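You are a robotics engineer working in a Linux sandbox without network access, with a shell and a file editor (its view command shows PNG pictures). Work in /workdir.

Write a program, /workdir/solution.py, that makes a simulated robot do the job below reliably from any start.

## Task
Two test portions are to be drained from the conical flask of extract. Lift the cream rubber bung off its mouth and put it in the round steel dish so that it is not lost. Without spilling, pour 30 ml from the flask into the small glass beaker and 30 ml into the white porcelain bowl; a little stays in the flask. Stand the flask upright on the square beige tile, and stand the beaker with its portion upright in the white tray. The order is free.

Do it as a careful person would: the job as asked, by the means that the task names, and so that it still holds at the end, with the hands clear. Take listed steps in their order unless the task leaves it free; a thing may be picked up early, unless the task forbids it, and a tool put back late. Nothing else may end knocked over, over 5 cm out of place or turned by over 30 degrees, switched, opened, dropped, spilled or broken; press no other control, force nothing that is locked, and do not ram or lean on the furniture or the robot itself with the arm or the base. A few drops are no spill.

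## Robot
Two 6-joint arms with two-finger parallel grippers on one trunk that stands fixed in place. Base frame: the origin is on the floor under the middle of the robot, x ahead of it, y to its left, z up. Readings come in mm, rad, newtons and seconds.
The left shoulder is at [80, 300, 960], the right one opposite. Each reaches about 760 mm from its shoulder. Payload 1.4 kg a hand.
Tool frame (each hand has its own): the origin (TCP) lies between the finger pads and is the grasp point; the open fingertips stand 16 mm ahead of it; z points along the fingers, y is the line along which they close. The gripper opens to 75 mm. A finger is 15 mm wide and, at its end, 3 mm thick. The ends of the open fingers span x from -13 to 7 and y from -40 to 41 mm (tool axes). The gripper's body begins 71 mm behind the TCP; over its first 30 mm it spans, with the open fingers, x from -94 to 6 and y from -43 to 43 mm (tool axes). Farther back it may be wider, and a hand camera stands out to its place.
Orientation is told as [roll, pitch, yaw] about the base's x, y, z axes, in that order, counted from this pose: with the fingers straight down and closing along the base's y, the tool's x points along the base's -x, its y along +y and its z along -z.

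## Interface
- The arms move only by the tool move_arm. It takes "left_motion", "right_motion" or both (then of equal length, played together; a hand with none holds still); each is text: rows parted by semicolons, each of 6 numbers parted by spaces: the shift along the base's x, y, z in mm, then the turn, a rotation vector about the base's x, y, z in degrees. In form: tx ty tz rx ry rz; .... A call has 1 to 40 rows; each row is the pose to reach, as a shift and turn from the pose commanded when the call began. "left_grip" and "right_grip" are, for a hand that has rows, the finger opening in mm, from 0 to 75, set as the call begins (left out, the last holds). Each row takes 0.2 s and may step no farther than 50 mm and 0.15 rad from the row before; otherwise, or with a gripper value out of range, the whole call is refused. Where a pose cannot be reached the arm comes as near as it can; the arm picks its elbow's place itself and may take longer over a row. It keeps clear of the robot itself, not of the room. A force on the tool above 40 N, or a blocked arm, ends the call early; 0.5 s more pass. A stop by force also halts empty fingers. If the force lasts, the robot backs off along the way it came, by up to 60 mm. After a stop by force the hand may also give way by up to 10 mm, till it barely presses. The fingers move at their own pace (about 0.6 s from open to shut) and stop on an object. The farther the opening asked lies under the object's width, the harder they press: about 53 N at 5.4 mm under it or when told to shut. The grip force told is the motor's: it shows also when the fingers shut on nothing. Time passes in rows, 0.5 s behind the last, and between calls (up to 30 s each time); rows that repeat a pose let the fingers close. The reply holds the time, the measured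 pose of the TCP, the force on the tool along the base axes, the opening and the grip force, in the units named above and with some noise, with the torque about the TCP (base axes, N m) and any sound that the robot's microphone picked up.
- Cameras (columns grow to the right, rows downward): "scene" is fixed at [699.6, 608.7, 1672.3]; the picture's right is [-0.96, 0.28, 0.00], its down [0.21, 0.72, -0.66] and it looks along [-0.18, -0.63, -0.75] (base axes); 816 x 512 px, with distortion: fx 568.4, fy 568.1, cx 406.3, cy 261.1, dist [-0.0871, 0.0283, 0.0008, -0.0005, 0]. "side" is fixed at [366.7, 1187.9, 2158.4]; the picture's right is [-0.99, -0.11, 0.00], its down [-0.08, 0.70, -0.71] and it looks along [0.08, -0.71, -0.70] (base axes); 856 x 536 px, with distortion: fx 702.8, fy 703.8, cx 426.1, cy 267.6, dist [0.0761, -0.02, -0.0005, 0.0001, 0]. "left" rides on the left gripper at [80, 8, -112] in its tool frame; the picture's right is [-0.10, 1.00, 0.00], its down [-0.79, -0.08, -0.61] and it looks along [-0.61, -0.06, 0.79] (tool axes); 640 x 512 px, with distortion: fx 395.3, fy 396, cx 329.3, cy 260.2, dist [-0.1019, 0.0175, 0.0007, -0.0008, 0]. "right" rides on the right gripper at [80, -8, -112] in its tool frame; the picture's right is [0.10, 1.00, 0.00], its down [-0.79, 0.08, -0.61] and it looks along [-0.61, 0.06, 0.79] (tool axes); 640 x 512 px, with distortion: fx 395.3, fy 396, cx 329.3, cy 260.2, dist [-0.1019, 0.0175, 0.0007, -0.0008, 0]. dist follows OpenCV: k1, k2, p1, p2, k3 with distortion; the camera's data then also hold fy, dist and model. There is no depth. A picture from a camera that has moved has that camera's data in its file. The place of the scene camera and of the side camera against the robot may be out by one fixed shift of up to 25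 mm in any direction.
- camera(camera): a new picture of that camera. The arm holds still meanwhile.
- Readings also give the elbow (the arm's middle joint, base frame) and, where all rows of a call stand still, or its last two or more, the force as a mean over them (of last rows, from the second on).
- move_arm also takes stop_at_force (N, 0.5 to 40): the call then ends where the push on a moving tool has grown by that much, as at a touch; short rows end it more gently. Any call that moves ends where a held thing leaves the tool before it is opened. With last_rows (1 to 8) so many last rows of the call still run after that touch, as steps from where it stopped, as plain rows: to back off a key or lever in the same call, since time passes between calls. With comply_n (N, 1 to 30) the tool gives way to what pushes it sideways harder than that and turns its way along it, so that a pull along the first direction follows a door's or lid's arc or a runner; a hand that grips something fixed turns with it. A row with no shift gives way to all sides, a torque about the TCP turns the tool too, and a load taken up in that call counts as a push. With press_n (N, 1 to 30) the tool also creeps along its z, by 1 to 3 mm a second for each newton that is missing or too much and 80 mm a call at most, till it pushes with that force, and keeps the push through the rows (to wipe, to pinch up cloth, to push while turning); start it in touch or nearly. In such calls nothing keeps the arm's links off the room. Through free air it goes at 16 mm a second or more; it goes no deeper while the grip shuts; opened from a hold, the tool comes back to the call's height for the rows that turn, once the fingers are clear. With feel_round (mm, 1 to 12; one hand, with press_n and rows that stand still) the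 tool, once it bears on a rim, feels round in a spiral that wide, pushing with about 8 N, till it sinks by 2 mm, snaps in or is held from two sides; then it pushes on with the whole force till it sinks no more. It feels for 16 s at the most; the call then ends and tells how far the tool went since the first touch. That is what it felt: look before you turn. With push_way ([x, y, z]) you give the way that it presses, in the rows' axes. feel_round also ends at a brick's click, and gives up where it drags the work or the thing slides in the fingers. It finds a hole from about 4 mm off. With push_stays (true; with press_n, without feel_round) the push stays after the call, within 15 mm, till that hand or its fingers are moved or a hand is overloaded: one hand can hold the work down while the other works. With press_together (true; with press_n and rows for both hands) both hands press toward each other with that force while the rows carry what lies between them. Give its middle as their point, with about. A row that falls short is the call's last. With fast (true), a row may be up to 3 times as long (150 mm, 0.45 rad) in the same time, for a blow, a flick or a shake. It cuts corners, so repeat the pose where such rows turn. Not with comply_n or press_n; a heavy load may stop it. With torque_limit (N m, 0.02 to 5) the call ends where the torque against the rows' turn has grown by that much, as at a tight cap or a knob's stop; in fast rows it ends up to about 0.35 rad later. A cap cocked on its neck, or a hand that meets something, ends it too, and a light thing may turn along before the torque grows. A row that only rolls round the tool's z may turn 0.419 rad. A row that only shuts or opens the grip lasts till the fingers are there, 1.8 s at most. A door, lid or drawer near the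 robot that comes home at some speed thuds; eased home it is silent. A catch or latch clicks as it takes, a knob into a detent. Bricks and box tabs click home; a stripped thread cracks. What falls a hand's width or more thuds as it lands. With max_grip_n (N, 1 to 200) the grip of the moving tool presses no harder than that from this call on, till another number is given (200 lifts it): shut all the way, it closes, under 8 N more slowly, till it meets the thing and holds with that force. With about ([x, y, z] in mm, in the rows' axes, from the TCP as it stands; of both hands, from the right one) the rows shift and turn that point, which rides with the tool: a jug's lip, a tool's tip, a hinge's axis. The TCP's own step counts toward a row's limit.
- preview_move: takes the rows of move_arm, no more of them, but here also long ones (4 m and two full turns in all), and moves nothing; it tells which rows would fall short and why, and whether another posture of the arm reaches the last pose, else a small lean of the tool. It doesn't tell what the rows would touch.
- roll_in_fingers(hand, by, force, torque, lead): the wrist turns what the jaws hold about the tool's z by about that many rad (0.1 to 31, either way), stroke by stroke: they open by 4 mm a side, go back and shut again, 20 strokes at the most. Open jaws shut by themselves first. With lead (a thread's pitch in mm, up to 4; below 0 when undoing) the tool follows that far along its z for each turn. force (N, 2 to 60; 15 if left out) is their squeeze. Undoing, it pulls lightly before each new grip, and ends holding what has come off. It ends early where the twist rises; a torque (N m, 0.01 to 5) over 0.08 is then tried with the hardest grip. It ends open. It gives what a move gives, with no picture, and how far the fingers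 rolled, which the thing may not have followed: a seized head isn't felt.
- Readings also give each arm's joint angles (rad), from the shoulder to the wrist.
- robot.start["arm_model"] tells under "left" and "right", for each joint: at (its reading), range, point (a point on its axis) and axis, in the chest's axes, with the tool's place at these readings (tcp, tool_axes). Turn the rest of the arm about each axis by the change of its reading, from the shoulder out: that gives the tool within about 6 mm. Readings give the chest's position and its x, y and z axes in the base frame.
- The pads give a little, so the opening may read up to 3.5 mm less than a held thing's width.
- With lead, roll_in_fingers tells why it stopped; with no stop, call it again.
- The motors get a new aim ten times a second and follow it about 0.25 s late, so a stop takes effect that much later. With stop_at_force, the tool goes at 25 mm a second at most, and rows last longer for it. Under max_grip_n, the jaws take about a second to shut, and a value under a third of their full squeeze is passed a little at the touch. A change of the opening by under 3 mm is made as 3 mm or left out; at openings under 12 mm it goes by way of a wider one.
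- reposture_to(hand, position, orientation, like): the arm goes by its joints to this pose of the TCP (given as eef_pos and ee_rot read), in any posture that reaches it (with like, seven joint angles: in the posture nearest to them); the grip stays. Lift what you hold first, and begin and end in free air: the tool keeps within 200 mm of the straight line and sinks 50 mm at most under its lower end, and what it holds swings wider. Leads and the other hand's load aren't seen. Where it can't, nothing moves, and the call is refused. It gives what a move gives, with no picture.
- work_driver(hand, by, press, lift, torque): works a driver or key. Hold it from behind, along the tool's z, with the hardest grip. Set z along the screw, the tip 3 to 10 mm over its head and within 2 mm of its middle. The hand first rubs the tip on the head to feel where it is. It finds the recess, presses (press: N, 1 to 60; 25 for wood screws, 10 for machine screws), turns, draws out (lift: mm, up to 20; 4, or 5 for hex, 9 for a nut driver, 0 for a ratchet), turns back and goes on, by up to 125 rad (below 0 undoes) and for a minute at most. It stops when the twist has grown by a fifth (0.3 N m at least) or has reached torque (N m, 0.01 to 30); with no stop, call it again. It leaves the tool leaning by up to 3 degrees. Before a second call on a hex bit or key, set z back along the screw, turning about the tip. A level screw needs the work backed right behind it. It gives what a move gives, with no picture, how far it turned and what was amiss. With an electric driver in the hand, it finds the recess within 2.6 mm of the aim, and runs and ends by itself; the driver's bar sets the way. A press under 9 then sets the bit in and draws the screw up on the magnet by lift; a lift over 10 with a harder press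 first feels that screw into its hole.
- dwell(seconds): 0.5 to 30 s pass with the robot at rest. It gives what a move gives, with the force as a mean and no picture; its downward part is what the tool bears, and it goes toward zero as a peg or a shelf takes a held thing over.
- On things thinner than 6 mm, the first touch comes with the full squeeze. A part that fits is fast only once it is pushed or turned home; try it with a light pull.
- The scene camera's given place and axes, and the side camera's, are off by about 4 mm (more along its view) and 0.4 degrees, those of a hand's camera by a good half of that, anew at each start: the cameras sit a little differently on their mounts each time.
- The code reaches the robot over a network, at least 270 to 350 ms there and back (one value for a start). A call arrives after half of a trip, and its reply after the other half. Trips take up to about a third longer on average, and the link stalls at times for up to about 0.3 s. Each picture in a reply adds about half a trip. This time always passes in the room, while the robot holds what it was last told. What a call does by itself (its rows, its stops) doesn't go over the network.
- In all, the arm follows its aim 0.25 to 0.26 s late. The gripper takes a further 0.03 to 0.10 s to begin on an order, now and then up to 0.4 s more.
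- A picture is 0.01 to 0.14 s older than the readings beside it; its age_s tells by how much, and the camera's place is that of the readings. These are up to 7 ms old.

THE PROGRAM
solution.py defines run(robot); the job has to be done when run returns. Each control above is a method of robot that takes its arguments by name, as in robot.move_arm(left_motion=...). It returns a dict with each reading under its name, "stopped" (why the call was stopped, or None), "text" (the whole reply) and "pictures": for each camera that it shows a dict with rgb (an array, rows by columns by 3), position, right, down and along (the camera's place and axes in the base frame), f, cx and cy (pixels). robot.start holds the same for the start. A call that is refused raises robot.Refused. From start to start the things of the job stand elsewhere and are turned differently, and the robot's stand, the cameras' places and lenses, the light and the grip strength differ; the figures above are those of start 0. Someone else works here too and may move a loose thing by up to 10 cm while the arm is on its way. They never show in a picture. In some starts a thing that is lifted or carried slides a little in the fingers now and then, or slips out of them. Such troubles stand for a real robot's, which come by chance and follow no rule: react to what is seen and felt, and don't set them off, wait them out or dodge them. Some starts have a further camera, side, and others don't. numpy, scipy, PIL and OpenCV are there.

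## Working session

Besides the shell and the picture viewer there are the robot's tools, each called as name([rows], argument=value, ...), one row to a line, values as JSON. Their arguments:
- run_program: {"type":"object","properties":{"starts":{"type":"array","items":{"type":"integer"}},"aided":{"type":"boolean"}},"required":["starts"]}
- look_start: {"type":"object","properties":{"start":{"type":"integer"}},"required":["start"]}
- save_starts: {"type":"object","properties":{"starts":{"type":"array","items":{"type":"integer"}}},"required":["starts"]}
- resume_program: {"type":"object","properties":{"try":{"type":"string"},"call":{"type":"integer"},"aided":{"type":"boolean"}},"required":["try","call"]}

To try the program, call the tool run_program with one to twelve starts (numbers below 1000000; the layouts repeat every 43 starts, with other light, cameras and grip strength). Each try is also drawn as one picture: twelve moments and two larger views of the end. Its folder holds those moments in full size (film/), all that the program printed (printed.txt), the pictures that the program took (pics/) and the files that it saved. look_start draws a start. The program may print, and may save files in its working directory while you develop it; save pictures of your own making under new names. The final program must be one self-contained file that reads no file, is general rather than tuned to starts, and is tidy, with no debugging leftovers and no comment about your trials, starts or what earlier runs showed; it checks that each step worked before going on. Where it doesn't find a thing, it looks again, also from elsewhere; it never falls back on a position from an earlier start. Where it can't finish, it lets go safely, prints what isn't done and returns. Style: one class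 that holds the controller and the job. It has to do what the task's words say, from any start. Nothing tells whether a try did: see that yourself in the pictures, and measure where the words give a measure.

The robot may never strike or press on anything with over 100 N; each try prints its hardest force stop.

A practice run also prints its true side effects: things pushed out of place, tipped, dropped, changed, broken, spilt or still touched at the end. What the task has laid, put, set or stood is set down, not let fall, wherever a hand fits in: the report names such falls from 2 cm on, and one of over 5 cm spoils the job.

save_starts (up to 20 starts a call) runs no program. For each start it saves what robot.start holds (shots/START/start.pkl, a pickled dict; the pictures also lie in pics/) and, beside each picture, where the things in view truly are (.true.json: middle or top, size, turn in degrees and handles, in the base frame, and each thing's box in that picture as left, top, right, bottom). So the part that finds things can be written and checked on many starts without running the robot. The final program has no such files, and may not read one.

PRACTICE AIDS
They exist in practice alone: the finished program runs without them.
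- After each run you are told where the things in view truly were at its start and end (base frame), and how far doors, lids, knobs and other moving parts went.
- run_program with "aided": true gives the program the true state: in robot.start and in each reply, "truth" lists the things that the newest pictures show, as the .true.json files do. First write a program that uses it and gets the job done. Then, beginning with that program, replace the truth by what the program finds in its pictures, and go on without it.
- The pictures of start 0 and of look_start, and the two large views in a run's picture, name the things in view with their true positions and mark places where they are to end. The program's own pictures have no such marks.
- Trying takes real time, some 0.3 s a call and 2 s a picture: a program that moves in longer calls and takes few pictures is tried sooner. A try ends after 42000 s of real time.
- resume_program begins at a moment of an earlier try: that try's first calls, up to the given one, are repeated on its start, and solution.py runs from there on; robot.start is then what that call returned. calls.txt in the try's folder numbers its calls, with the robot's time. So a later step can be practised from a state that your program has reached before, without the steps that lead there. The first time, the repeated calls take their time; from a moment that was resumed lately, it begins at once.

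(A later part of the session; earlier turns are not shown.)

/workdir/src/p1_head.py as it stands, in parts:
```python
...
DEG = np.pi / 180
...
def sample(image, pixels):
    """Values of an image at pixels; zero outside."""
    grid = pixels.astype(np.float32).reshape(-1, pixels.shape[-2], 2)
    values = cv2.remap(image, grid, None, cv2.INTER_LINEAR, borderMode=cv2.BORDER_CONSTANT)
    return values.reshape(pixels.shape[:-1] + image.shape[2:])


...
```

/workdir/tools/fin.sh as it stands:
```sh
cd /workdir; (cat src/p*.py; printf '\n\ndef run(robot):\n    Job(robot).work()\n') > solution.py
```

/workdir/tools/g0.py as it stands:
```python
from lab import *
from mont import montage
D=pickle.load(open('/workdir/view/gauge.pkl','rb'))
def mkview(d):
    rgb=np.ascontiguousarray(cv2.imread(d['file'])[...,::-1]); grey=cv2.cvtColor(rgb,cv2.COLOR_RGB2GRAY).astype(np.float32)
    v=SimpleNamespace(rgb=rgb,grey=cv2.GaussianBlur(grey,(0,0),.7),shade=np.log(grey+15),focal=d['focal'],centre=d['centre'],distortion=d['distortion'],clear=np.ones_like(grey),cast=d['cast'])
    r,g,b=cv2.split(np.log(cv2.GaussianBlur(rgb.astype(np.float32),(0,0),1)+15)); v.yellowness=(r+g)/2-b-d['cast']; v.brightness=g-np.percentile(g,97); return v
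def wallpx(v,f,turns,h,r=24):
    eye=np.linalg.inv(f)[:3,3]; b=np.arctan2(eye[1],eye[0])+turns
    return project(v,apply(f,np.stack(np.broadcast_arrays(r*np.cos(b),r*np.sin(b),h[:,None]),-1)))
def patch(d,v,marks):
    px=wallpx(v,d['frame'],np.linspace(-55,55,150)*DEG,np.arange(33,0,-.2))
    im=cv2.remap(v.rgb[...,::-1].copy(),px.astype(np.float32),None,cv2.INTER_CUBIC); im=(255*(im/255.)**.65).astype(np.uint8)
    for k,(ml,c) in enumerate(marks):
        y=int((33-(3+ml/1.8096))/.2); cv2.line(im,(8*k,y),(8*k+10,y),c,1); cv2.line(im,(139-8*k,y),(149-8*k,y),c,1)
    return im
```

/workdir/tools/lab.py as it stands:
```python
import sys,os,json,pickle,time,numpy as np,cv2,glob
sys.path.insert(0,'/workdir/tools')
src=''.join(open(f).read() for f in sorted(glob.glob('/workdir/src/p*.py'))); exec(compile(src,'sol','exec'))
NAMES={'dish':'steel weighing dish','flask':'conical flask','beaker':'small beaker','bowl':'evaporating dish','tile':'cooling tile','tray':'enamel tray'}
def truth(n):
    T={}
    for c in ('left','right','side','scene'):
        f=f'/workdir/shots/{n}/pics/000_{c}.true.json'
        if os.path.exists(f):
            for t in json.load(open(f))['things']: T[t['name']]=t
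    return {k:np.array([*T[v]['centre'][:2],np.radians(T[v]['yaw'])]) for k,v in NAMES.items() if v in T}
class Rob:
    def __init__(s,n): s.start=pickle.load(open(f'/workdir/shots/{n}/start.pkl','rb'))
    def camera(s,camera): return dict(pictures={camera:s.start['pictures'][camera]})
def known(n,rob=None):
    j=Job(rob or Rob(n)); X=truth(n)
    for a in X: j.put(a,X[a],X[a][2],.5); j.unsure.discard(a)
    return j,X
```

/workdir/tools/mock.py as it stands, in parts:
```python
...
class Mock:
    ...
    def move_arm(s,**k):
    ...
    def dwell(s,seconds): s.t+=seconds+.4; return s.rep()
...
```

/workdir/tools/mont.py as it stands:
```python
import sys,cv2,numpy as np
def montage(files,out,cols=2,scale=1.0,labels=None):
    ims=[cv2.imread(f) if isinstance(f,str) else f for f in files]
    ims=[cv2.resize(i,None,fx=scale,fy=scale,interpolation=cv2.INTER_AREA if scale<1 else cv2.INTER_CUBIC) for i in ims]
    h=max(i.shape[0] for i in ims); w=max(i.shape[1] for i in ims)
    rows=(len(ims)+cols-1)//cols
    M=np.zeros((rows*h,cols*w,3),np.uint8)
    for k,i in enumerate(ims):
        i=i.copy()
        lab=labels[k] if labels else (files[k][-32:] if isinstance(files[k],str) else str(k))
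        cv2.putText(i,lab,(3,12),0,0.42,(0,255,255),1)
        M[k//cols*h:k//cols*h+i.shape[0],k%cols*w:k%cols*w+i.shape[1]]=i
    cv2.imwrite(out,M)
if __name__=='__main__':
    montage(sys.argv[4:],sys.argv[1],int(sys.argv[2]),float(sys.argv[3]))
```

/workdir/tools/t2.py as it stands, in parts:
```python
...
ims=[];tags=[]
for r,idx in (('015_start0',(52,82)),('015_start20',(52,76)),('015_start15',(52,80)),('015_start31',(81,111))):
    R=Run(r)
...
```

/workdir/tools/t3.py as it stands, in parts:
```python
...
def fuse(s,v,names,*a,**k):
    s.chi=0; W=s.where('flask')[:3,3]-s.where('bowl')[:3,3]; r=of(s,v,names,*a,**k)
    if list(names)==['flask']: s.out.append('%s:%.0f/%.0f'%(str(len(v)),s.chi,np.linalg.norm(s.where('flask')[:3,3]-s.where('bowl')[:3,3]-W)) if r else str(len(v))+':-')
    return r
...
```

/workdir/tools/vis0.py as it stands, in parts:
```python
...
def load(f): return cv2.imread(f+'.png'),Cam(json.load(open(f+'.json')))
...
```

View /workdir/view/a.png

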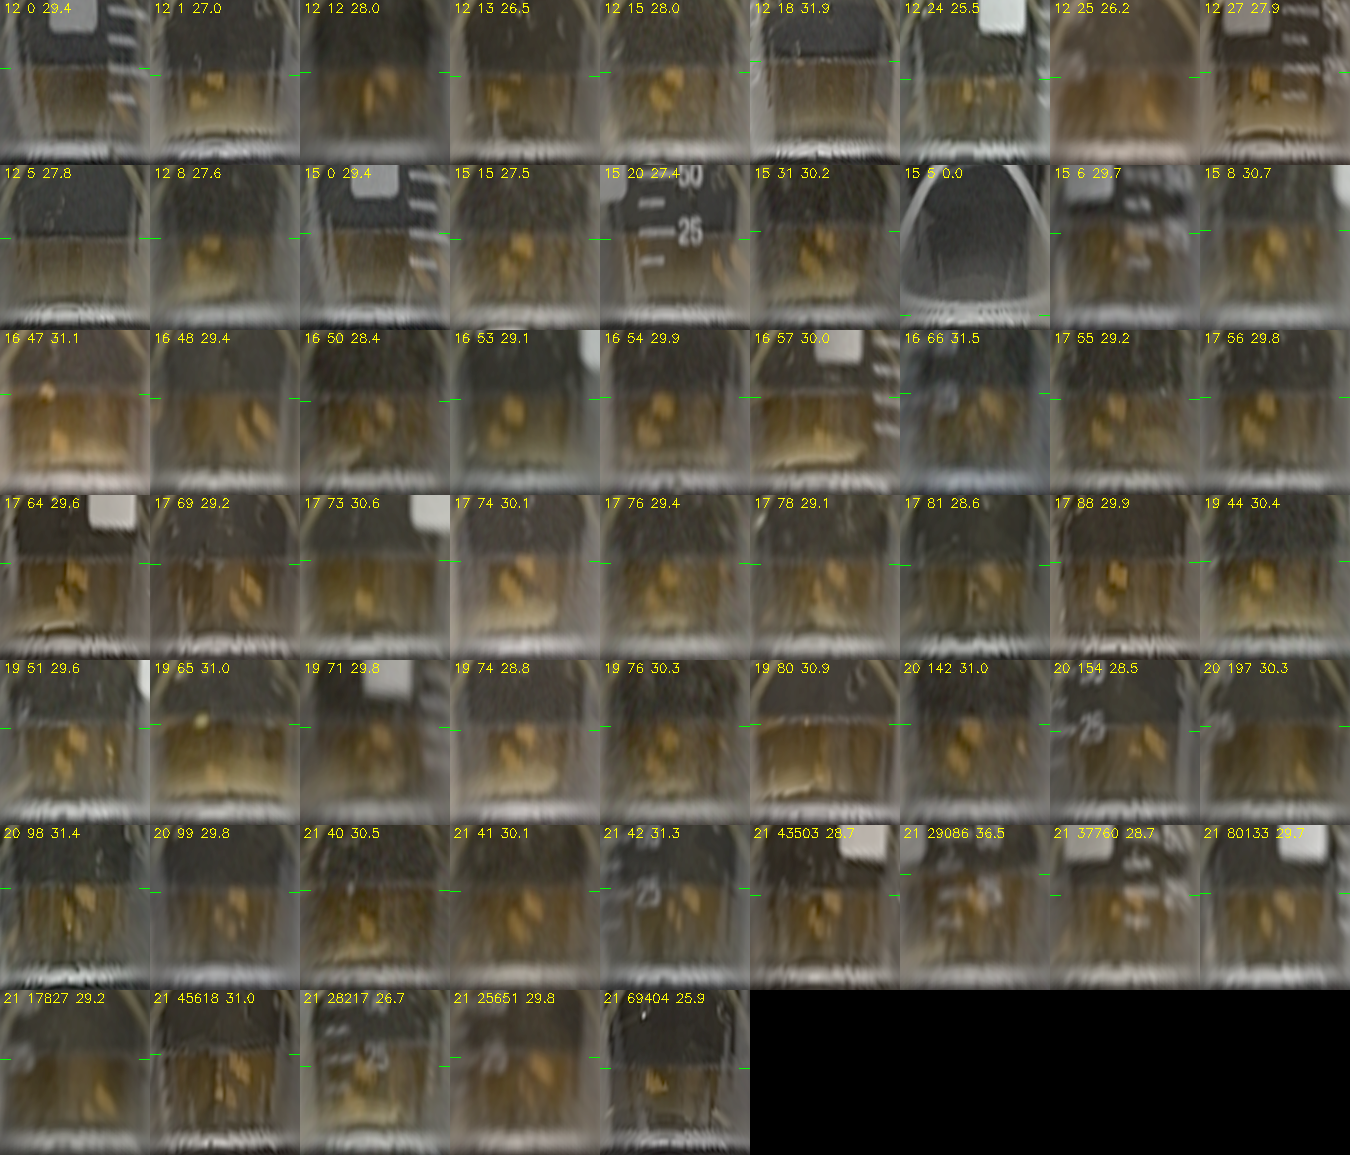

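```bash
cd /workdir; python - <<'E'
import pickle,numpy as np
s=pickle.load(open('shots/0/start.pkl','rb')); print(s['arm_model']['left']['range'])
E
for n in 69404 42 28217; do awk '{printf "%s%s ", $1,substr($4,1,1)} END{print ""}' runs/021_start$n/calls.txt | tr ' ' '\n' | grep -v c | tr '\n' ' '; echo; cat runs/021_start$n/printed.txt; done
cat > tools/x_dump.py <<'E'
import numpy as np,cv2
def R(v): return cv2.Rodrigues(np.asarray(v,float))[0]
def run(robot):
    r=robot.dwell(seconds=.5)
    for hand in ('left','right'):
        if r[hand+'_grip_width']>65: continue
        def axes(r):
            a,b,c=r[hand+'_ee_rot']; return R([0,0,c])@R([0,b,0])@R([a,0,0])@np.diag([-1.,1,-1])
        def go(shift,turn,n):
            return robot.move_arm(**{hand+'_motion':';'.join(' '.join('%.2f'%x for x in np.r_[shift,turn]*k/n) for k in range(1,n+1))})
        A=axes(r); dip=-np.degrees(np.arcsin(A[2,2])); p=np.array(r[hand+'_eef_pos'])
        if hand=='right': r=go([0,0,max(1000-p[2],0)],[0,0,0],8); r=go([470-p[0],-400-p[1],0],[0,0,0],25); r=go([0,0,0],np.degrees(cv2.Rodrigues(R([0,-1.4,0])@np.diag([-1.,1,-1])@axes(r).T)[0].ravel()),20)
        else: r=go([-30,0,70],-A[:,1]*(dip-8),15)
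        way=-np.sign(r[hand+'_joint angles'][6]); by=way*175-np.degrees(r[hand+'_joint angles'][6])
        r=go([0,0,0],axes(r)[:,2]*np.clip(by,-175,175),30); r=robot.dwell(seconds=10); print(hand,r['text'][:600])
E
cp tools/x_dump.py solution.py
```

```text
[[-2.58309, 3.01942], [-1.53589, 2.05949], [0.0, 0.0], [0.03491, 3.05433], [-1.53589, 1.53589], [0.03491, 3.10669], [-2.05949, 2.05949]]
1m 2m 7m 11m 15m 19m 23m 24m 25m 26m 27m 32m 36m 40m 44m 48m 49m 50m 51m 55m 60m 64m 65m 66m 67m 68m 69m 73m 74m 78m 82m 86m 90m 91m 92m 93m 97m 102m 107m 112m 117m 121m 125m 129m 133m 137m 141m 145m 149m 153m 157m 161m 162m 163d 167m 168m 173m 178m 183m 184m 185m 190m 194m 195m 196m 197m 198m 202m 203m 207m 211m 215m 219m 220m 221m 222m 223m 224m 228m 233m 238m 243m 248m 252m 257m 258m 259d 263m 264m 269m 273m 274m 275m 276m 277m 281m 282m 286m 290m 294m 298m 299m 300m 301m 302m 303m 307m 312m 316m 317m 318m 319m 320m 324m  
the flask slid in the fingers; taking it anew
not done: the beaker holds 26 ml
1m 2m 7m 11m 15m 19m 23m 24m 25m 26m 27m 31m 36m 40m 41m 42m 43m 44m 45m 46m 50m 51m 55m 59m 63m 67m 68m 69m 73m 78m 83m 88m 93m 97m 101m 105m 109m 113m 115m 116m 117d 121m 122m 127m 132m 137m 142m 146m 150m 154m 156m 157m 158d 162m 163m 168m 172m 173m 174m 175m 176m 177m 181m 182m 186m 190m 194m 198m 199m 200m 208m 212m 213m 214m 215m 216m 217m 218m 222m 226m 230m 234m 238m 239m 240m 241m 245m 250m 254m 255m 256m 257m 258m 262m  
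the beaker slid in the fingers; taking it anew
not done: the bowl holds 34 ml
1m 2m 7m 11m 15m 19m 23m 24m 25m 29m 34m 38m 39m 40m 41m 42m 43m 44m 48m 52m 56m 60m 64m 65m 66m 67m 68m 69m 73m 78m 83m 88m 93m 97m 101m 105m 109m 113m 117m 121m 124m 125m 126d 130m 131m 136m 141m 146m 151m 155m 159m 163m 167m 169m 170m 171d 175m 176m 181m 185m 186m 187m 188m 189m 193m 194m 198m 202m 206m 210m 211m 212m 216m 221m 225m 226m 227m 228m 229m 233m  
done, with 27 ml in the beaker and 31 ml in the bowl
```

resume_program(try="021_start29086", call=259)

```text
start 29086: the program ran to its end; ended at 435 s after 4 calls; force stops 0; side effects: beaker filtrate tipped; spilled 43 ml or g; beaker filtrate is still touched; something was spilt; picture: runs/023_start29086/film.png
truly, at the start (base frame, mm): rubber bung middle [676.0, 32.0, 939.0], turned -30.0 degrees; steel weighing dish middle [503.0, -188.0, 805.0], turned -99.0 degrees; conical flask middle [677.0, 31.0, 857.0], turned -30.0 degrees; small beaker middle [555.0, 165.0, 824.0], turned -180.0 degrees; evaporating dish middle [531.0, 29.0, 805.0], turned -20.0 degrees; cooling tile middle [711.0, -129.0, 794.0], turned -79.0 degrees; enamel tray middle [728.0, 240.0, 799.0], turned -87.0 degrees; moisture analyser power switch middle [676.0, 440.0, 833.0], turned to -0.0 degrees (shut 0.0, open 24.0); moisture analyser stop key middle [697.0, 445.0, 865.0], slid to -0.0 (shut 0.0, open 3.0); moisture analyser start key middle [720.0, 445.0, 865.0], slid to -0.0 (shut 0.0, open 3.0); weighing left drawer middle [625.0, 377.0, 576.0], slid to 0.0 (shut 0.0, open 360.0)
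truly, at the end (base frame, mm): rubber bung middle [494.0, -191.0, 805.0], turned -43.0 degrees; steel weighing dish middle [503.0, -188.0, 805.0], turned -99.0 degrees; conical flask middle [714.0, -132.0, 869.0], turned -43.0 degrees; small beaker middle [540.0, 172.0, 960.0], turned 115.0 degrees; evaporating dish middle [531.0, 29.0, 805.0], turned -20.0 degrees; cooling tile middle [711.0, -129.0, 794.0], turned -79.0 degrees; enamel tray middle [728.0, 240.0, 799.0], turned -87.0 degrees; moisture analyser power switch middle [676.0, 440.0, 833.0], turned to -0.0 degrees (shut 0.0, open 24.0); moisture analyser stop key middle [697.0, 445.0, 865.0], slid to -0.0 (shut 0.0, open 3.0); moisture analyser start key middle [720.0, 445.0, 865.0], slid to -0.0 (shut 0.0, open 3.0); weighing right drawer middle [625.0, -18.0, 576.0], slid to -0.0 (shut 0.0, open 360.0); weighing left drawer middle [625.0, 377.0, 576.0], slid to 0.0 (shut 0.0, open 360.0)
truly, parts that move: moisture analyser power switch turns from 0 (shut) to 24 (open) degrees: -0 at the start, -0 to -0 on the way, -0 at the end; moisture analyser stop key slides from 0 (shut) to 3 (open) mm: -0 at the start, -0 to -0 on the way, -0 at the end; moisture analyser start key slides from 0 (shut) to 3 (open) mm: -0 at the start, -0 to -0 on the way, -0 at the end; weighing left drawer slides from 0 (shut) to 360 (open) mm: 0 at the start, 0 to 0 on the way, 0 at the end; weighing right drawer slides from 0 (shut) to 360 (open) mm: 0 at the start, 0 to 0 on the way, -0 at the end; moisture analyser lid turns from 0 (shut) to 85 (open) degrees: -0 at the start, -0 to -0 on the way, -0 at the end
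left t: 435.0
left_eef_pos: [526.8, 164.7, 965.4]
left_ee_rot: [1.36, 0.471, -2.007]
left_contact_force: [-0.1, -0.7, 2.8]
left_mean force: [-0.03, -0.63, 1.76]
left_moment: [-0.01, 0.08, 0.02]
left_grip_width: 53.5
left_finger_force: 22.2
left_joint angles: [0.375, 0.368, 0.0, 2.47, -1.08, 1.606, -2.044]
left_elbow: [167.1, 258.0, 1206.1]
right_eef_pos: [338.2, -284.8, 1028.8]
right_ee_rot: [-0.056, -0.739, 0.395]
right_contact_force: [2.5, 0.7, 1.6]
right_mean force: [2.21, 0.87, 1.84]
right_moment: [0.0, -0.02, -0.04]
right_grip_width: 75.0
right_finger_force: 0.1
right_joint angles: [-0.033, -0
```

```bash
cd /workdir; sed -i "s/print(hand,r\['text'\]\[:600\])/print(hand,r[hand+'_eef_pos'],r[hand+'_joint angles'][6])/" tools/x_dump.py; cp tools/x_dump.py solution.py
```

```text
(no output)
```

resume_program(try="021_start69404", call=303)

```text
start 69404: the program ran to its end; ended at 507 s after 4 calls; force stops 0; side effects: beaker filtrate tipped; spilled 30 ml or g; beaker filtrate is still touched; something was spilt; picture: runs/024_start69404/film.png
truly, at the start (base frame, mm): rubber bung middle [699.0, 114.0, 939.0], turned 168.0 degrees; steel weighing dish middle [492.0, -170.0, 805.0], turned 42.0 degrees; conical flask middle [698.0, 114.0, 857.0], turned 168.0 degrees; small beaker middle [486.0, 116.0, 824.0], turned 93.0 degrees; evaporating dish middle [565.0, -10.0, 805.0], turned -26.0 degrees; cooling tile middle [695.0, -202.0, 794.0], turned -76.0 degrees; enamel tray middle [650.0, 270.0, 799.0], turned 0.0 degrees; moisture analyser power switch middle [676.0, 440.0, 833.0], turned to -0.0 degrees (shut 0.0, open 24.0); moisture analyser stop key middle [697.0, 445.0, 865.0], slid to -0.0 (shut 0.0, open 3.0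); moisture analyser start key middle [720.0, 445.0, 865.0], slid to -0.0 (shut 0.0, open 3.0); weighing left drawer middle [625.0, 377.0, 576.0], slid to 0.0 (shut 0.0, open 360.0)
truly, at the end (base frame, mm): rubber bung middle [486.0, -165.0, 805.0], turned 136.0 degrees; steel weighing dish middle [492.0, -170.0, 805.0], turned 42.0 degrees; conical flask middle [694.0, -204.0, 869.0], turned 158.0 degrees; small beaker middle [461.0, 106.0, 962.0], turned -146.0 degrees; evaporating dish middle [565.0, -10.0, 805.0], turned -26.0 degrees; cooling tile middle [695.0, -202.0, 794.0], turned -76.0 degrees; enamel tray middle [650.0, 270.0, 799.0], turned 0.0 degrees; moisture analyser power switch middle [676.0, 440.0, 833.0], turned to -0.0 degrees (shut 0.0, open 24.0); moisture analyser stop key middle [697.0, 445.0, 865.0], slid to -0.0 (shut 0.0, open 3.0); moisture analyser start key middle [720.0, 445.0, 865.0], slid to -0.0 (shut 0.0, open 3.0); weighing right drawer middle [625.0, -18.0, 576.0], slid to 0.0 (shut 0.0, open 360.0)
truly, parts that move: moisture analyser power switch turns from 0 (shut) to 24 (open) degrees: -0 at the start, -0 to -0 on the way, -0 at the end; moisture analyser stop key slides from 0 (shut) to 3 (open) mm: -0 at the start, -0 to -0 on the way, -0 at the end; moisture analyser start key slides from 0 (shut) to 3 (open) mm: -0 at the start, -0 to -0 on the way, -0 at the end; weighing left drawer slides from 0 (shut) to 360 (open) mm: 0 at the start, 0 to 0 on the way, 0 at the end; weighing right drawer slides from 0 (shut) to 360 (open) mm: 0 at the start, 0 to 0 on the way, 0 at the end; moisture analyser lid turns from 0 (shut) to 85 (open) degrees: -0 at the start, -0 to -0 on the way, -0 at the end
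left [457.4, 117.5, 960.0] 2.046
```

resume_program(try="021_start42", call=241)

```text
start 42: the program ran to its end; ended at 399 s after 4 calls; force stops 0; side effects: beaker filtrate tipped; spilled 35 ml or g; beaker filtrate is still touched; something was spilt; picture: runs/025_start42/film.png
truly, at the start (base frame, mm): rubber bung middle [739.0, 56.0, 939.0], turned -17.0 degrees; steel weighing dish middle [521.0, -91.0, 805.0], turned 12.0 degrees; conical flask middle [740.0, 56.0, 857.0], turned -17.0 degrees; small beaker middle [608.0, 129.0, 824.0], turned 164.0 degrees; evaporating dish middle [484.0, 78.0, 805.0], turned 49.0 degrees; cooling tile middle [693.0, -127.0, 794.0], turned 143.0 degrees; enamel tray middle [650.0, 320.0, 799.0], turned 0.0 degrees; moisture analyser power switch middle [676.0, 490.0, 833.0], turned to -0.0 degrees (shut 0.0, open 24.0); moisture analyser stop key middle [697.0, 495.0, 865.0], slid to -0.0 (shut 0.0, open 3.0); moisture analyser start key middle [720.0, 495.0, 865.0], slid to -0.0 (shut 0.0, open 3.0); weighing left drawer middle [625.0, 427.0, 576.0], slid to 0.0 (shut 0.0, open 360.0)
truly, at the end (base frame, mm): rubber bung middle [513.0, -87.0, 805.0], turned -50.0 degrees; steel weighing dish middle [521.0, -91.0, 805.0], turned 12.0 degrees; conical flask middle [695.0, -130.0, 869.0], turned -30.0 degrees; small beaker middle [578.0, 120.0, 961.0], turned -154.0 degrees; evaporating dish middle [484.0, 78.0, 805.0], turned 49.0 degrees; cooling tile middle [693.0, -127.0, 794.0], turned 143.0 degrees; enamel tray middle [650.0, 320.0, 799.0], turned 0.0 degrees; moisture analyser power switch middle [676.0, 490.0, 833.0], turned to -0.0 degrees (shut 0.0, open 24.0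); weighing right drawer middle [625.0, 32.0, 576.0], slid to 0.0 (shut 0.0, open 360.0); moisture analyser stop key middle [697.0, 495.0, 865.0], slid to -0.0 (shut 0.0, open 3.0); moisture analyser start key middle [720.0, 495.0, 865.0], slid to -0.0 (shut 0.0, open 3.0)
truly, parts that move: moisture analyser power switch turns from 0 (shut) to 24 (open) degrees: -0 at the start, -0 to -0 on the way, -0 at the end; moisture analyser stop key slides from 0 (shut) to 3 (open) mm: -0 at the start, -0 to -0 on the way, -0 at the end; moisture analyser start key slides from 0 (shut) to 3 (open) mm: -0 at the start, -0 to -0 on the way, -0 at the end; weighing left drawer slides from 0 (shut) to 360 (open) mm: 0 at the start, 0 to 0 on the way, 0 at the end; weighing right drawer slides from 0 (shut) to 360 (open) mm: 0 at the start, 0 to 0 on the way, 0 at the end; moisture analyser lid turns from 0 (shut) to 85 (open) degrees: -0 at the start, -0 to -0 on the way, -0 at the end
left [578.3, 126.3, 958.3] 2.047
```

resume_program(try="021_start42", call=69)

```text
start 42: the program ran to its end; ended at 150 s after 6 calls; force stops 0; side effects: flask tipped; spilled 70 ml or g; flask is still touched; something was spilt; picture: runs/026_start42/film.png
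truly, at the start (base frame, mm): rubber bung middle [739.0, 56.0, 939.0], turned -17.0 degrees; steel weighing dish middle [521.0, -91.0, 805.0], turned 12.0 degrees; conical flask middle [740.0, 56.0, 857.0], turned -17.0 degrees; small beaker middle [608.0, 129.0, 824.0], turned 164.0 degrees; evaporating dish middle [484.0, 78.0, 805.0], turned 49.0 degrees; cooling tile middle [693.0, -127.0, 794.0], turned 143.0 degrees; enamel tray middle [650.0, 320.0, 799.0], turned 0.0 degrees; moisture analyser power switch middle [676.0, 490.0, 833.0], turned to -0.0 degrees (shut 0.0, open 24.0); moisture analyser stop key middle [697.0, 495.0, 865.0], slid to -0.0 (shut 0.0, open 3.0); moisture analyser start key middle [720.0, 495.0, 865.0], slid to -0.0 (shut 0.0, open 3.0); weighing left drawer middle [625.0, 427.0, 576.0], slid to 0.0 (shut 0.0, open 360.0)
truly, at the end (base frame, mm): rubber bung middle [513.0, -87.0, 805.0], turned -50.0 degrees; steel weighing dish middle [521.0, -91.0, 805.0], turned 12.0 degrees; conical flask middle [493.0, -357.0, 1048.0], turned 37.0 degrees; small beaker middle [608.0, 129.0, 824.0], turned 164.0 degrees; evaporating dish middle [484.0, 78.0, 805.0], turned 49.0 degrees; cooling tile middle [693.0, -127.0, 794.0], turned 143.0 degrees; enamel tray middle [650.0, 320.0, 799.0], turned 0.0 degrees; lab coat on a hanger middle [811.0, -454.0, 1045.0], turned 179.0 degrees; lab coat on a hanger middle [811.0, -539.0, 1045.0], turned 178.0 degrees
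truly, parts that move: moisture analyser power switch turns from 0 (shut) to 24 (open) degrees: -0 at the start, -0 to -0 on the way, -0 at the end; moisture analyser stop key slides from 0 (shut) to 3 (open) mm: -0 at the start, -0 to -0 on the way, -0 at the end; moisture analyser start key slides from 0 (shut) to 3 (open) mm: -0 at the start, -0 to -0 on the way, -0 at the end; weighing left drawer slides from 0 (shut) to 360 (open) mm: 0 at the start, 0 to 0 on the way, 0 at the end; weighing right drawer slides from 0 (shut) to 360 (open) mm: 0 at the start, 0 to 0 on the way, 0 at the end
right [469.3, -399.2, 1035.4] 2.035
```

```bash
cd /workdir; bash tools/fin.sh; cd tools; cat > g2.py <<'E'
from g0 import *
want=['021_start29086','021_start28217','015_start20','015_start6','021_start37760','012_start27','016_start66','019_start71','012_start5']
ims=[[],[],[],[]];labs=[]
for w in want:
    d=[d for d in D if d['name']==w and d['rest'] and d['ves']=='beaker'][0]; v=mkview(d)
    px=wallpx(v,d['frame'],np.linspace(-55,55,150)*DEG,np.arange(33,0,-.2))
    y=sample(v.yellowness,px); b=sample(v.brightness,px); c=sample(cv2.GaussianBlur(v.rgb.astype(np.float32),(0,0),1),px)
    lin=y*np.exp(b); w_=np.median(v.rgb[(v.grey>np.percentile(v.grey,70))&(v.rgb.max(2)<250)],0); rb=c[...,0]/w_[0]-c[...,2]/w_[2]
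    def g(x): x=x-np.median(x[:30,30:120]); return cv2.applyColorMap(np.clip(60+140*x/np.median(x[85:125,30:120]),0,255).astype(np.uint8),cv2.COLORMAP_VIRIDIS)
    for k,i in enumerate((patch(d,v,[(d['old'],(0,255,0))]),g(y),g(lin),g(rb))): ims[k].append(i)
montage(sum(ims,[]),'/workdir/view/a.png',9,1,[w[9:] for w in want]+['']*27)
E
python g2.py
```

```text
(no output)
```

View /workdir/view/a.png

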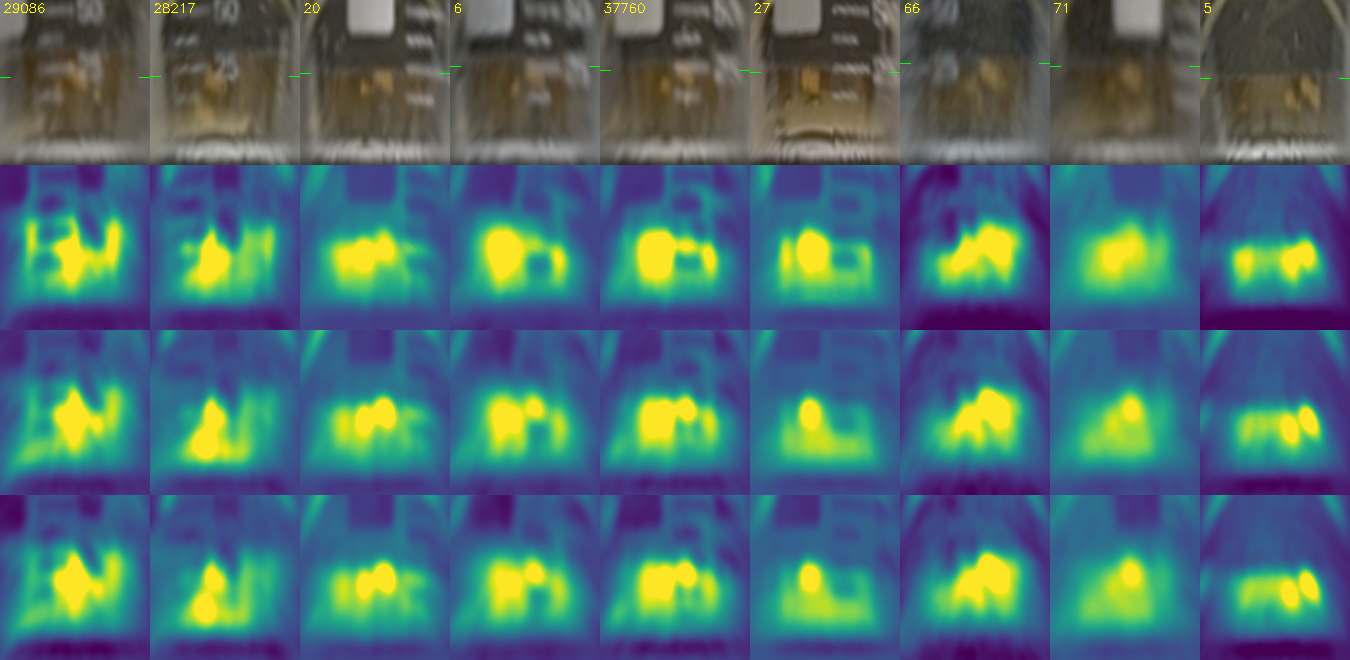

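```bash
cd /workdir/tools; cat > g3.py <<'E'
from g0 import *
H=np.arange(2,31,.25); T=np.linspace(-40,40,21)*DEG; out=[]
for d in D:
    if d['ves']!='beaker': continue
    v=mkview(d); px=wallpx(v,d['frame'],T,H); d['y']=sample(v.yellowness,px); d['b']=sample(v.brightness,px); out.append(d)
pickle.dump(out,open('/workdir/view/gb.pkl','wb'))
E
python g3.py; cat > g4.py <<'E'
import pickle,numpy as np,cv2
B=pickle.load(open('/workdir/view/gb.pkl','rb')); H=np.arange(2,31,.25)
def env(y,k): return np.sort(y,1)[:,-k:].mean(1)
def steep(d,k=5,sl=slice(0,21)):
    p=env(d['y'][:,sl],k); p=cv2.GaussianBlur(p[:,None],(0,0),3,borderType=cv2.BORDER_REPLICATE)[:,0]; g=-np.gradient(p,H)
    return H[g.argmax()] if g.max()>.02 else 0
def half(d,k=5,share=.5,sl=slice(0,21)):
    p=env(d['y'][:,sl],k); i=p[:-12].argmax(); lo=p[i:].min()
    if p[i]-lo<.1: return 0
    t=lo+share*(p[i]-lo); j=i+np.argmax(p[i:]<t); return H[j]
E={'steep5':steep,'steep3':lambda d:steep(d,3),'half5':half,'half3':lambda d:half(d,3),'half5.4':lambda d:half(d,5,.4),'half8.4':lambda d:half(d,8,.4),'half5.3':lambda d:half(d,5,.3)}
ml=lambda h:max(h-3,0)*1.8096
if __name__=='__main__':
    R=[d for d in B if d['rest'] and d['old']>0]; X=np.array([[ml(f(d))-d['old'] for f in E.values()] for d in R])
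    odd=np.array([d['name'] in('021_start29086','021_start28217') for d in R])
    print(list(E)); print(np.median(X[~odd],0).round(2),X[~odd].std(0).round(2))
    for d,x,o in zip(R,X,odd):
        if o or np.abs(x-np.median(X,0)).max()>1.5: print(d['name'],d['tag'],round(d['old'],1),(x+d['old']).round(1))
E
python g4.py
```

```text
['steep5', 'steep3', 'half5', 'half3', 'half5.4', 'half8.4', 'half5.3']
[0.45 0.74 0.9  1.17 1.76 1.57 2.68] [0.84 1.21 0.7  0.85 0.78 0.68 0.87]
012_start0 113 4.4 27.4 [27.1 27.1 27.1 27.1 28.  28.  28.5]
012_start0 114 4.4 27.6 [27.1 27.1 27.6 27.1 28.  28.  28.5]
012_start0 163 1.4 28.6 [30.3 31.2 30.3 30.8 31.2 30.8 32.6]
012_start12 155 0.5 28.3 [27.6 27.1 28.5 28.5 29.4 29.4 30.8]
012_start15 110 1.1 26.7 [26.2 25.8 27.1 27.6 28.  28.  29.4]
012_start15 111 1.1 26.7 [26.2 25.8 27.1 27.6 28.  27.6 29. ]
012_start18 129 0.6 28.0 [27.6 27.1 29.4 29.4 30.3 29.9 31.2]
012_start18 144 0.0 31.6 [31.2 30.8 31.7 31.7 32.6 32.6 33.5]
012_start27 113 4.2 27.9 [29.4 30.3 30.3 30.3 31.2 30.8 31.7]
012_start27 114 4.2 27.9 [29.4 30.3 30.3 30.8 31.2 31.2 32.1]
012_start27 115 4.2 27.9 [29.9 30.3 30.3 30.3 30.8 30.8 31.7]
012_start5 144 0.0 27.1 [26.2 26.2 27.1 27.1 27.6 28.  28.5]
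012_start5 145 0.0 27.4 [26.2 26.2 27.1 27.1 28.  28.  29. ]
012_start5 146 0.0 27.8 [26.7 26.7 27.6 27.6 28.  28.  29. ]
015_start0 84 0.2 29.3 [29.4 31.7 30.3 30.8 31.2 31.2 32.6]
015_start15 80 0.7 27.7 [28.5 30.3 29.  29.4 29.9 29.  30.8]
015_start15 81 0.7 27.7 [29.  30.3 29.4 29.9 30.3 29.4 31.2]
015_start15 82 0.7 27.5 [28.5 29.9 29.4 29.9 30.3 29.4 31.7]
015_start20 76 0.8 27.5 [29.  30.3 29.4 29.9 30.3 30.3 31.2]
015_start20 77 0.8 27.6 [29.  29.9 29.9 29.9 30.8 30.3 31.7]
015_start20 78 0.8 27.5 [28.5 29.9 29.4 29.9 30.8 30.3 31.7]
015_start6 91 0.8 30.1 [31.2 31.7 32.6 32.6 33.5 33.5 34.8]
015_start6 92 0.8 29.9 [31.2 31.7 32.1 32.6 33.5 33.5 34.8]
015_start6 93 0.8 29.7 [31.2 31.7 32.6 32.6 33.5 33.5 34.8]
016_start47 82 0.1 31.3 [30.3 30.8 32.1 32.6 33.5 33.  34.8]
016_start50 80 0.3 28.4 [28.  26.7 29.  28.5 29.9 29.9 30.8]
016_start54 107 0.2 29.7 [31.7 32.1 31.7 32.1 32.6 32.1 33.5]
016_start54 109 0.2 29.9 [31.7 32.1 31.7 32.1 32.6 32.1 33. ]
017_start55 105 0.4 28.5 [30.8 31.2 30.3 30.8 31.2 31.2 32.6]
017_start55 106 0.4 29.2 [30.8 31.7 30.8 31.2 31.7 31.2 32.6]
017_start55 107 0.4 29.2 [31.2 31.7 31.2 31.2 32.1 31.7 33. ]
017_start74 211 0.7 30.1 [31.2 32.6 31.2 31.7 32.1 32.1 33. ]
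017_start74 212 0.7 30.1 [31.2 32.6 31.2 31.7 32.1 31.7 33. ]
017_start74 213 0.7 30.1 [31.2 32.6 31.2 31.7 32.1 31.7 33. ]
019_start65 84 0.5 31.0 [31.2 30.8 33.  33.5 34.4 33.9 35.3]
019_start65 86 0.5 31.0 [31.7 31.2 33.5 33.9 34.8 33.9 35.7]
019_start71 137 0.3 30.2 [33.5 34.4 32.1 33.  33.5 33.  34.4]
019_start71 138 0.3 29.6 [33.5 34.4 32.6 33.5 33.5 33.  34.8]
019_start71 139 0.3 29.8 [31.2 33.5 32.1 32.6 33.  32.6 34.4]
019_start74 160 0.1 28.8 [29.9 31.2 30.3 30.8 30.8 30.3 31.7]
019_start74 161 0.1 28.8 [30.3 31.2 30.3 30.8 31.2 30.8 32.1]
019_start80 98 0.4 30.9 [30.3 29.9 31.7 31.7 32.1 32.1 33.5]
019_start80 99 0.4 30.9 [30.3 29.9 31.7 31.7 32.6 32.1 33.5]
019_start80 100 0.4 30.9 [30.3 29.9 31.2 31.2 32.1 32.1 33.5]
020_start154 135 0.1 28.5 [29.9 30.8 30.3 30.8 31.2 31.2 32.1]
020_start98 79 0.6 31.5 [33.5 33.9 32.6 33.  33.5 33.5 34.4]
020_start98 80 0.6 31.5 [33.  33.9 32.6 33.  33.5 33.5 34.4]
020_start98 81 0.6 31.4 [33.5 33.9 33.  33.  33.9 33.5 34.8]
021_start40 213 30.7 [30.3 29.9 30.3 30.3 31.2 31.2 32.1]
021_start40 214 30.8 [30.8 30.8 30.3 30.3 31.2 31.7 32.1]
021_start40 215 30.5 [30.8 30.8 30.3 30.3 30.8 31.2 31.7]
021_start43503 163 28.7 [27.6 26.7 29.9 29.9 31.2 30.8 32.6]
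021_start43503 164 28.6 [27.6 26.7 29.9 30.3 31.2 31.2 32.6]
021_start43503 165 28.7 [27.6 26.7 29.9 29.9 31.2 31.2 32.6]
021_start29086 118 26.4 [35.7 25.8 33.5 32.6 34.8 35.3 36.2]
021_start29086 119 26.3 [35.3 25.8 33.  32.6 34.4 34.8 35.7]
021_start29086 120 26.3 [34.8 25.8 33.9 33.  34.8 35.3 36.2]
021_start29086 141 26.4 [35.3 25.8 33.5 33.  34.8 35.3 36.2]
021_start29086 142 26.5 [35.7 26.2 33.5 32.6 34.8 35.3 36.2]
021_start29086 143 26.4 [35.7 35.7 33.9 33.  34.8 35.3 36.2]
021_start29086 160 26.9 [35.3 35.3 33.9 33.5 35.3 35.7 36.2]
021_start29086 161 26.3 [35.7 26.2 33.9 33.  35.3 35.7 36.6]
021_start29086 162 26.4 [35.7 35.7 33.9 32.6 35.3 35.3 36.2]
021_start29086 178 35.6 [36.6 37.1 35.7 35.3 36.6 36.6 37.5]
021_start29086 179 36.1 [37.1 37.1 35.7 35.7 36.6 37.1 37.5]
021_start29086 180 36.5 [37.1 37.1 35.7 35.7 36.6 37.1 38. ]
021_start37760 121 28.7 [29.9 29.9 30.8 31.2 31.7 31.7 33. ]
021_start37760 122 28.7 [29.9 29.9 30.8 30.8 32.1 31.7 33. ]
021_start80133 121 29.7 [31.7 32.6 31.7 31.7 32.6 32.1 33.5]
021_start80133 122 29.5 [31.7 32.1 31.7 31.7 32.6 32.6 33.9]
021_start80133 123 29.7 [30.8 32.1 31.2 31.2 32.1 32.1 33.5]
021_start17827 334 29.3 [29.4 29.4 29.  29.  29.9 30.3 30.8]
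021_start17827 336 29.2 [29.4 29.4 29.  29.  29.9 30.3 30.8]
021_start28217 127 26.7 [31.7 31.2 30.3 30.3 31.7 32.1 33. ]
021_start28217 128 30.1 [32.1 31.7 30.8 30.3 32.1 32.6 33.5]
021_start28217 129 26.7 [31.7 30.3 30.3 30.3 31.7 32.1 32.6]
```

```bash
cd /workdir/tools; cat > g5.py <<'E'
from g4 import *
new=lambda d:max(half(d,8,.4)+.4-3,0)*1.886
last=None
for d in B:
    if d['name']<'016': continue
    if d['name']!=last: print('\n'+d['name'].replace('_start',' '),end=': '); last=d['name']; t0=None
    t=d['tag'].split()[1] if ' ' in d['tag'] else None
    if t and (t0 is None or abs(float(t)-t0)>.25): print('[%s]'%t,end=' '); t0=float(t)
    if not t:
        if t0!=int(d['tag'])-1: print('|',end=' ')
        t0=int(d['tag'])
    print('%.0f/%.0f'%(new(d),d['old']) if abs(new(d)-d['old']-3)>2.5 and new(d)+d['old']>0 else '%.0f'%new(d),end=' ')
E
python g5.py
```

```text
016 47: [90.8] 0 0 0 [92.4] 0 13/0 16 [94.0] 17 20 19 [95.6] 20 22 26 [96.5] 33 28 30 33 34 31 [97.3] 37 [0.1] 35 35 35 
016 48: [91.2] 0 0 14/0 [92.3] 17/0 0 20/0 [93.9] 22 18 21 [95.6] 28 39 [0.5] 30 30 30 [94.6] 30 30 30 [95.1] 30 30 30 31 30 30 [96.1] 30 30 30 [96.4] 30 30 30 [96.8] 30 30 30 [97.6] 32 32 32 [98.0] 33 [0.1] 33 33 33 
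016 50: [91.0] 0 0 0 [92.2] 0 0 0 [94.0] 20/0 44/0 22 [94.9] 18/0 26/20 21 [96.6] 20/0 24 26 [97.5] 33 [0.3] 32 31 32 
016 53: [91.0] 15/0 16 18 [92.7] 24 24 28 [93.6] 28 29 30 [94.0] 30 32 32 [94.7] 33 [0.1] 33 33 33 
016 54: [91.2] 0 14/0 0 [92.4] 15/0 0 15/0 [94.0] 22/0 24/17 23 [95.3] 26 28 23 [96.0] 35 30 29 [96.6] 35 [0.2] 34 34 34 
016 57: [91.1] 28/28 0 13/0 [93.0] 18 21 20 [94.1] 27 23 25 [94.9] 30 31 32 32 33 33 [95.8] 34 [0.2] 33 33 33 
016 59: [90.8] 0 0 0 [92.4] 0 0 0 [94.0] 15/0 18/0 17/0 [95.3] 0 26 22 [96.4] 29 25 30 [96.8] 27 33 30 [97.6] 29 32 37 [72.9] 33 33 33 
016 66: [91.2] 22/0 16/0 0 [92.7] 24/18 20/0 24 [93.9] 24 23/0 24 [95.1] 28 29 33 36 [0.4] 36 35 36 
017 55: [91.1] 0 15/0 0 [92.8] 16/0 19 26/20 [93.7] 22 21 25 [95.0] 27 28 29 [95.5] 32 31 33 [96.0] 34 [0.4] 33 33 34 
017 56: [91.4] 17/0 0 15/0 [92.6] 17/0 14/0 18 [94.0] 23 22 24 [95.3] 32 29 34 29 [95.6] 34 [0.4] 34 34 34 
017 64: [91.2] 0 24/0 0 [92.6] 0 25/0 0 [94.1] 22/15 20 22 [95.2] 28 31/25 28 [95.7] 31 31 31 [96.5] 33 [0.3] 33 33 33 
017 69: [91.1] 0 0 0 [92.7] 0 13/0 15/0 [94.3] 36 22/0 26 [94.8] 24 27 25 [95.8] 30 30 31 [96.2] 33 33 33 [96.6] 34 [0.2] 33 33 33 
017 73: [91.2] 0 13 15 [92.6] 21 48/0 20 [93.9] 22 28 26 [95.1] 28 30 30 33 33 34 [0.1] 34 34 34 
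017 74: [90.9] 0 0 0 [92.5] 0 15/0 14/0 [94.0] 22 22 24 [94.8] 22 23 22 [96.3] 28 31 31 [96.8] 35 [0.7] 34 34 34 
017 76: [90.8] 0 0 0 [92.5] 0 0 0 [93.9] 32/0 18/0 0 [95.1] 14/0 23 17 [96.7] 28 21 30 [97.0] 25 29 28 [98.0] 30 31 31 [98.4] 30 32 32 32 32 33 [0.0] 32 33 33 
017 78: [91.2] 31/0 0 13/0 [92.6] 15/0 20 15/0 [93.8] 22 23 19/41 [94.8] 27 27 23 [95.6] 30 29 33 [96.0] 33 [0.2] 33 33 33 
017 81: [90.6] 0 0 0 [91.8] 33/0 18/0 13/0 [93.7] 42/0 19 21 [94.5] 30 32 29 [95.6] 36/30 [0.1] 32 32 32 
017 88: [90.9] 0 0 12/0 [92.8] 13/0 15/0 13/0 [94.0] 14/0 15/0 15/0 [95.2] 19 31/16 20 [97.1] 23 22/0 27 [97.9] 31 29 31 33 34 32 [98.4] 34 [0.3] 33 33 33 
019 44: [91.3] 0 40/0 0 [92.8] 30/0 16 15/0 [94.2] 20 24 22 [95.3] 22 24 30 [95.9] 32 30 30 [96.5] 32 33 33 [0.1] 34 34 33 
019 51: [91.2] 0 0 0 [92.4] 20/0 23/0 0 [94.2] 16/0 17 18 [95.5] 25 26 29 [95.8] 31 26 30/23 [96.5] 30 30 31 [97.3] 34 [0.4] 33 33 33 
019 65: [91.1] 0 0 48/0 [92.8] 14/0 16 19 [94.4] 18 25 24 [95.0] 26 26 29 [96.0] 31 31 32 [96.3] 36 [0.5] 36 36 36 
019 71: [91.0] 49/0 0 15 [92.3] 19 19 19 [94.0] 26 22 27 [95.0] 32 30 33 33 33 34 [95.5] 35 [0.3] 35 35/30 35 
019 74: [90.7] 0 0 17/0 [92.5] 16/0 18 17 [93.7] 20 22 19 [95.3] 28/21 25 27 [95.8] 32 31 32 [96.4] 35 [0.1] 32 32 33 
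019 76: [91.2] 0 0 0 [92.4] 30/0 14/0 0 [93.8] 17 17 17/0 [95.5] 20/0 26 27 [95.9] 32 29/22 28 [96.8] 31 32 34 35 [0.1] 34 34 34 
019 80: [91.1] 40/0 0 0 [92.3] 16 18 14/0 [93.9] 23 24 22 [94.9] 22 32 28 [95.6] 30 31 32 [96.2] 38 [0.4] 34 34 34 
020 142: [91.1] 0 13/0 16/0 [92.7] 22 18 17/0 [94.0] 24/0 23 26 [94.8] 27 29 31 [95.5] 35 [0.3] 34 34 34 
020 154: [91.0] 23/0 30/0 0 [92.5] 19/0 21 18 [94.2] 21 22 26 [94.8] 28 31 29 [95.3] 32 36 34 35 [0.1] 33 33 33 
020 197: [91.0] 33/0 13/0 15/0 [92.7] 21 20 18 [94.0] 22 27 27 [94.7] 29 28 30 [95.5] 31 34 34 [0.5] 34 34 33 
020 98: [91.3] 0 0 0 [92.6] 15 0 17/0 [94.1] 20 24 23 [95.0] 29 31 30 [95.9] 30 31 34 33 34 33 [96.4] 36 [0.6] 36 36 36 
020 99: [91.0] 15/0 17/0 15/0 [92.6] 21/0 23 22 [94.1] 33 33 31 33 30 [94.4] 33 34 34 35 [0.5] 34 34 34 
021 40: | 0 13/0 21 | 14/0 18 19/0 | 33/23 23 24 | 23 24 27 | 32 32 32 | 34 | 33 34 33 
021 41: | 19/0 14/0 0 | 17/0 19/0 20 | 23/0 48/41 27 | 32 30 32 | 32 34 34 | 35 | 33 33 33 
021 42: | 0 0 0 | 49/15 15/0 16 | 24 20 23 | 28 28 34 | 33 33 33 | 35 | 36 36 36 
021 43503: | 0 0 0 | 17 18 19 | 26 21 28 | 25 29 28 | 30 30 31 | 33 | 33 33 33 
021 29086: | 0 16/0 14/0 | 17 21 19 | 24 23 29 | 28 29 30 | 33/26 30 34/26 | 34/27 36 35 | 38 | 38/26 37/26 38/26 | 38/27 38/27 38/27 | 38/26 38 | 38/26 38/27 38/26 | 38/27 41 | 38/27 38/26 38/26 | 42 | 39 39 39 
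021 37760: | 0 0 0 | 16/0 0 33/0 | 16 19 19 | 25 23 27/20 | 34/27 31 32 | 33 34 34 | 34 | 34 34 34 
021 80133: | 18 0 0 | 14/0 14/0 38 | 21 22 21 | 22 28 31 | 29 32 32 | 34 36 35 | 34 35 34 
021 17827: | 0 13/0 0 | 19 0 19 | 21 24 23 | 28 29 30 | 32 33 | 32 32 32 
021 45618: | 0 0 0 | 13 40/13 15/0 | 16/0 25 22 | 26 30 32 | 30 30 31 | 32 33 33 | 35 | 35 35 35 
021 28217: | 14/0 0 0 | 21 27/0 17/0 | 18 16 19 | 28 25/19 22 | 33/26 29 31 | 31 31 31 | 32 33/26 33/35 | 35/26 36/36 | 34/27 35 34/27 
021 25651: | 0 0 0 | 19/0 16/0 17 | 30 21 21 | 23 29 29 | 29 30 32 | 36 | 35 35 35 
021 69404: | 0 0 0 | 0 0 0 | 0 0 0 | 0 0 0 | 0 0 0 | 0 0 0 | 16/0 0 14 | 49 17 14/0 | 20 22 22 | 25 29 25 | 28 29 30 | 29 29 29 
```

```bash
cd /workdir/tools; cat > g6.py <<'E'
from g0 import *
from g4 import half,B
ims=[];labs=[]
for w in sys.argv[1:]:
    for d in [d for d in B if d['name']==w][:18]:
        h=max(half(d,8,.4)-3,0)*1.8096; ims.append(patch(d,mkview(d),[(d['old'],(0,255,0)),(h,(0,0,255))])); labs.append('%s %.0f %.0f'%(d['tag'][-4:],d['old'],h))
montage(ims,'/workdir/view/a.png',9,.95,labs)
E
python g6.py 016_start50 017_start78 021_start41 021_start29086
```

```text
(no output)
```

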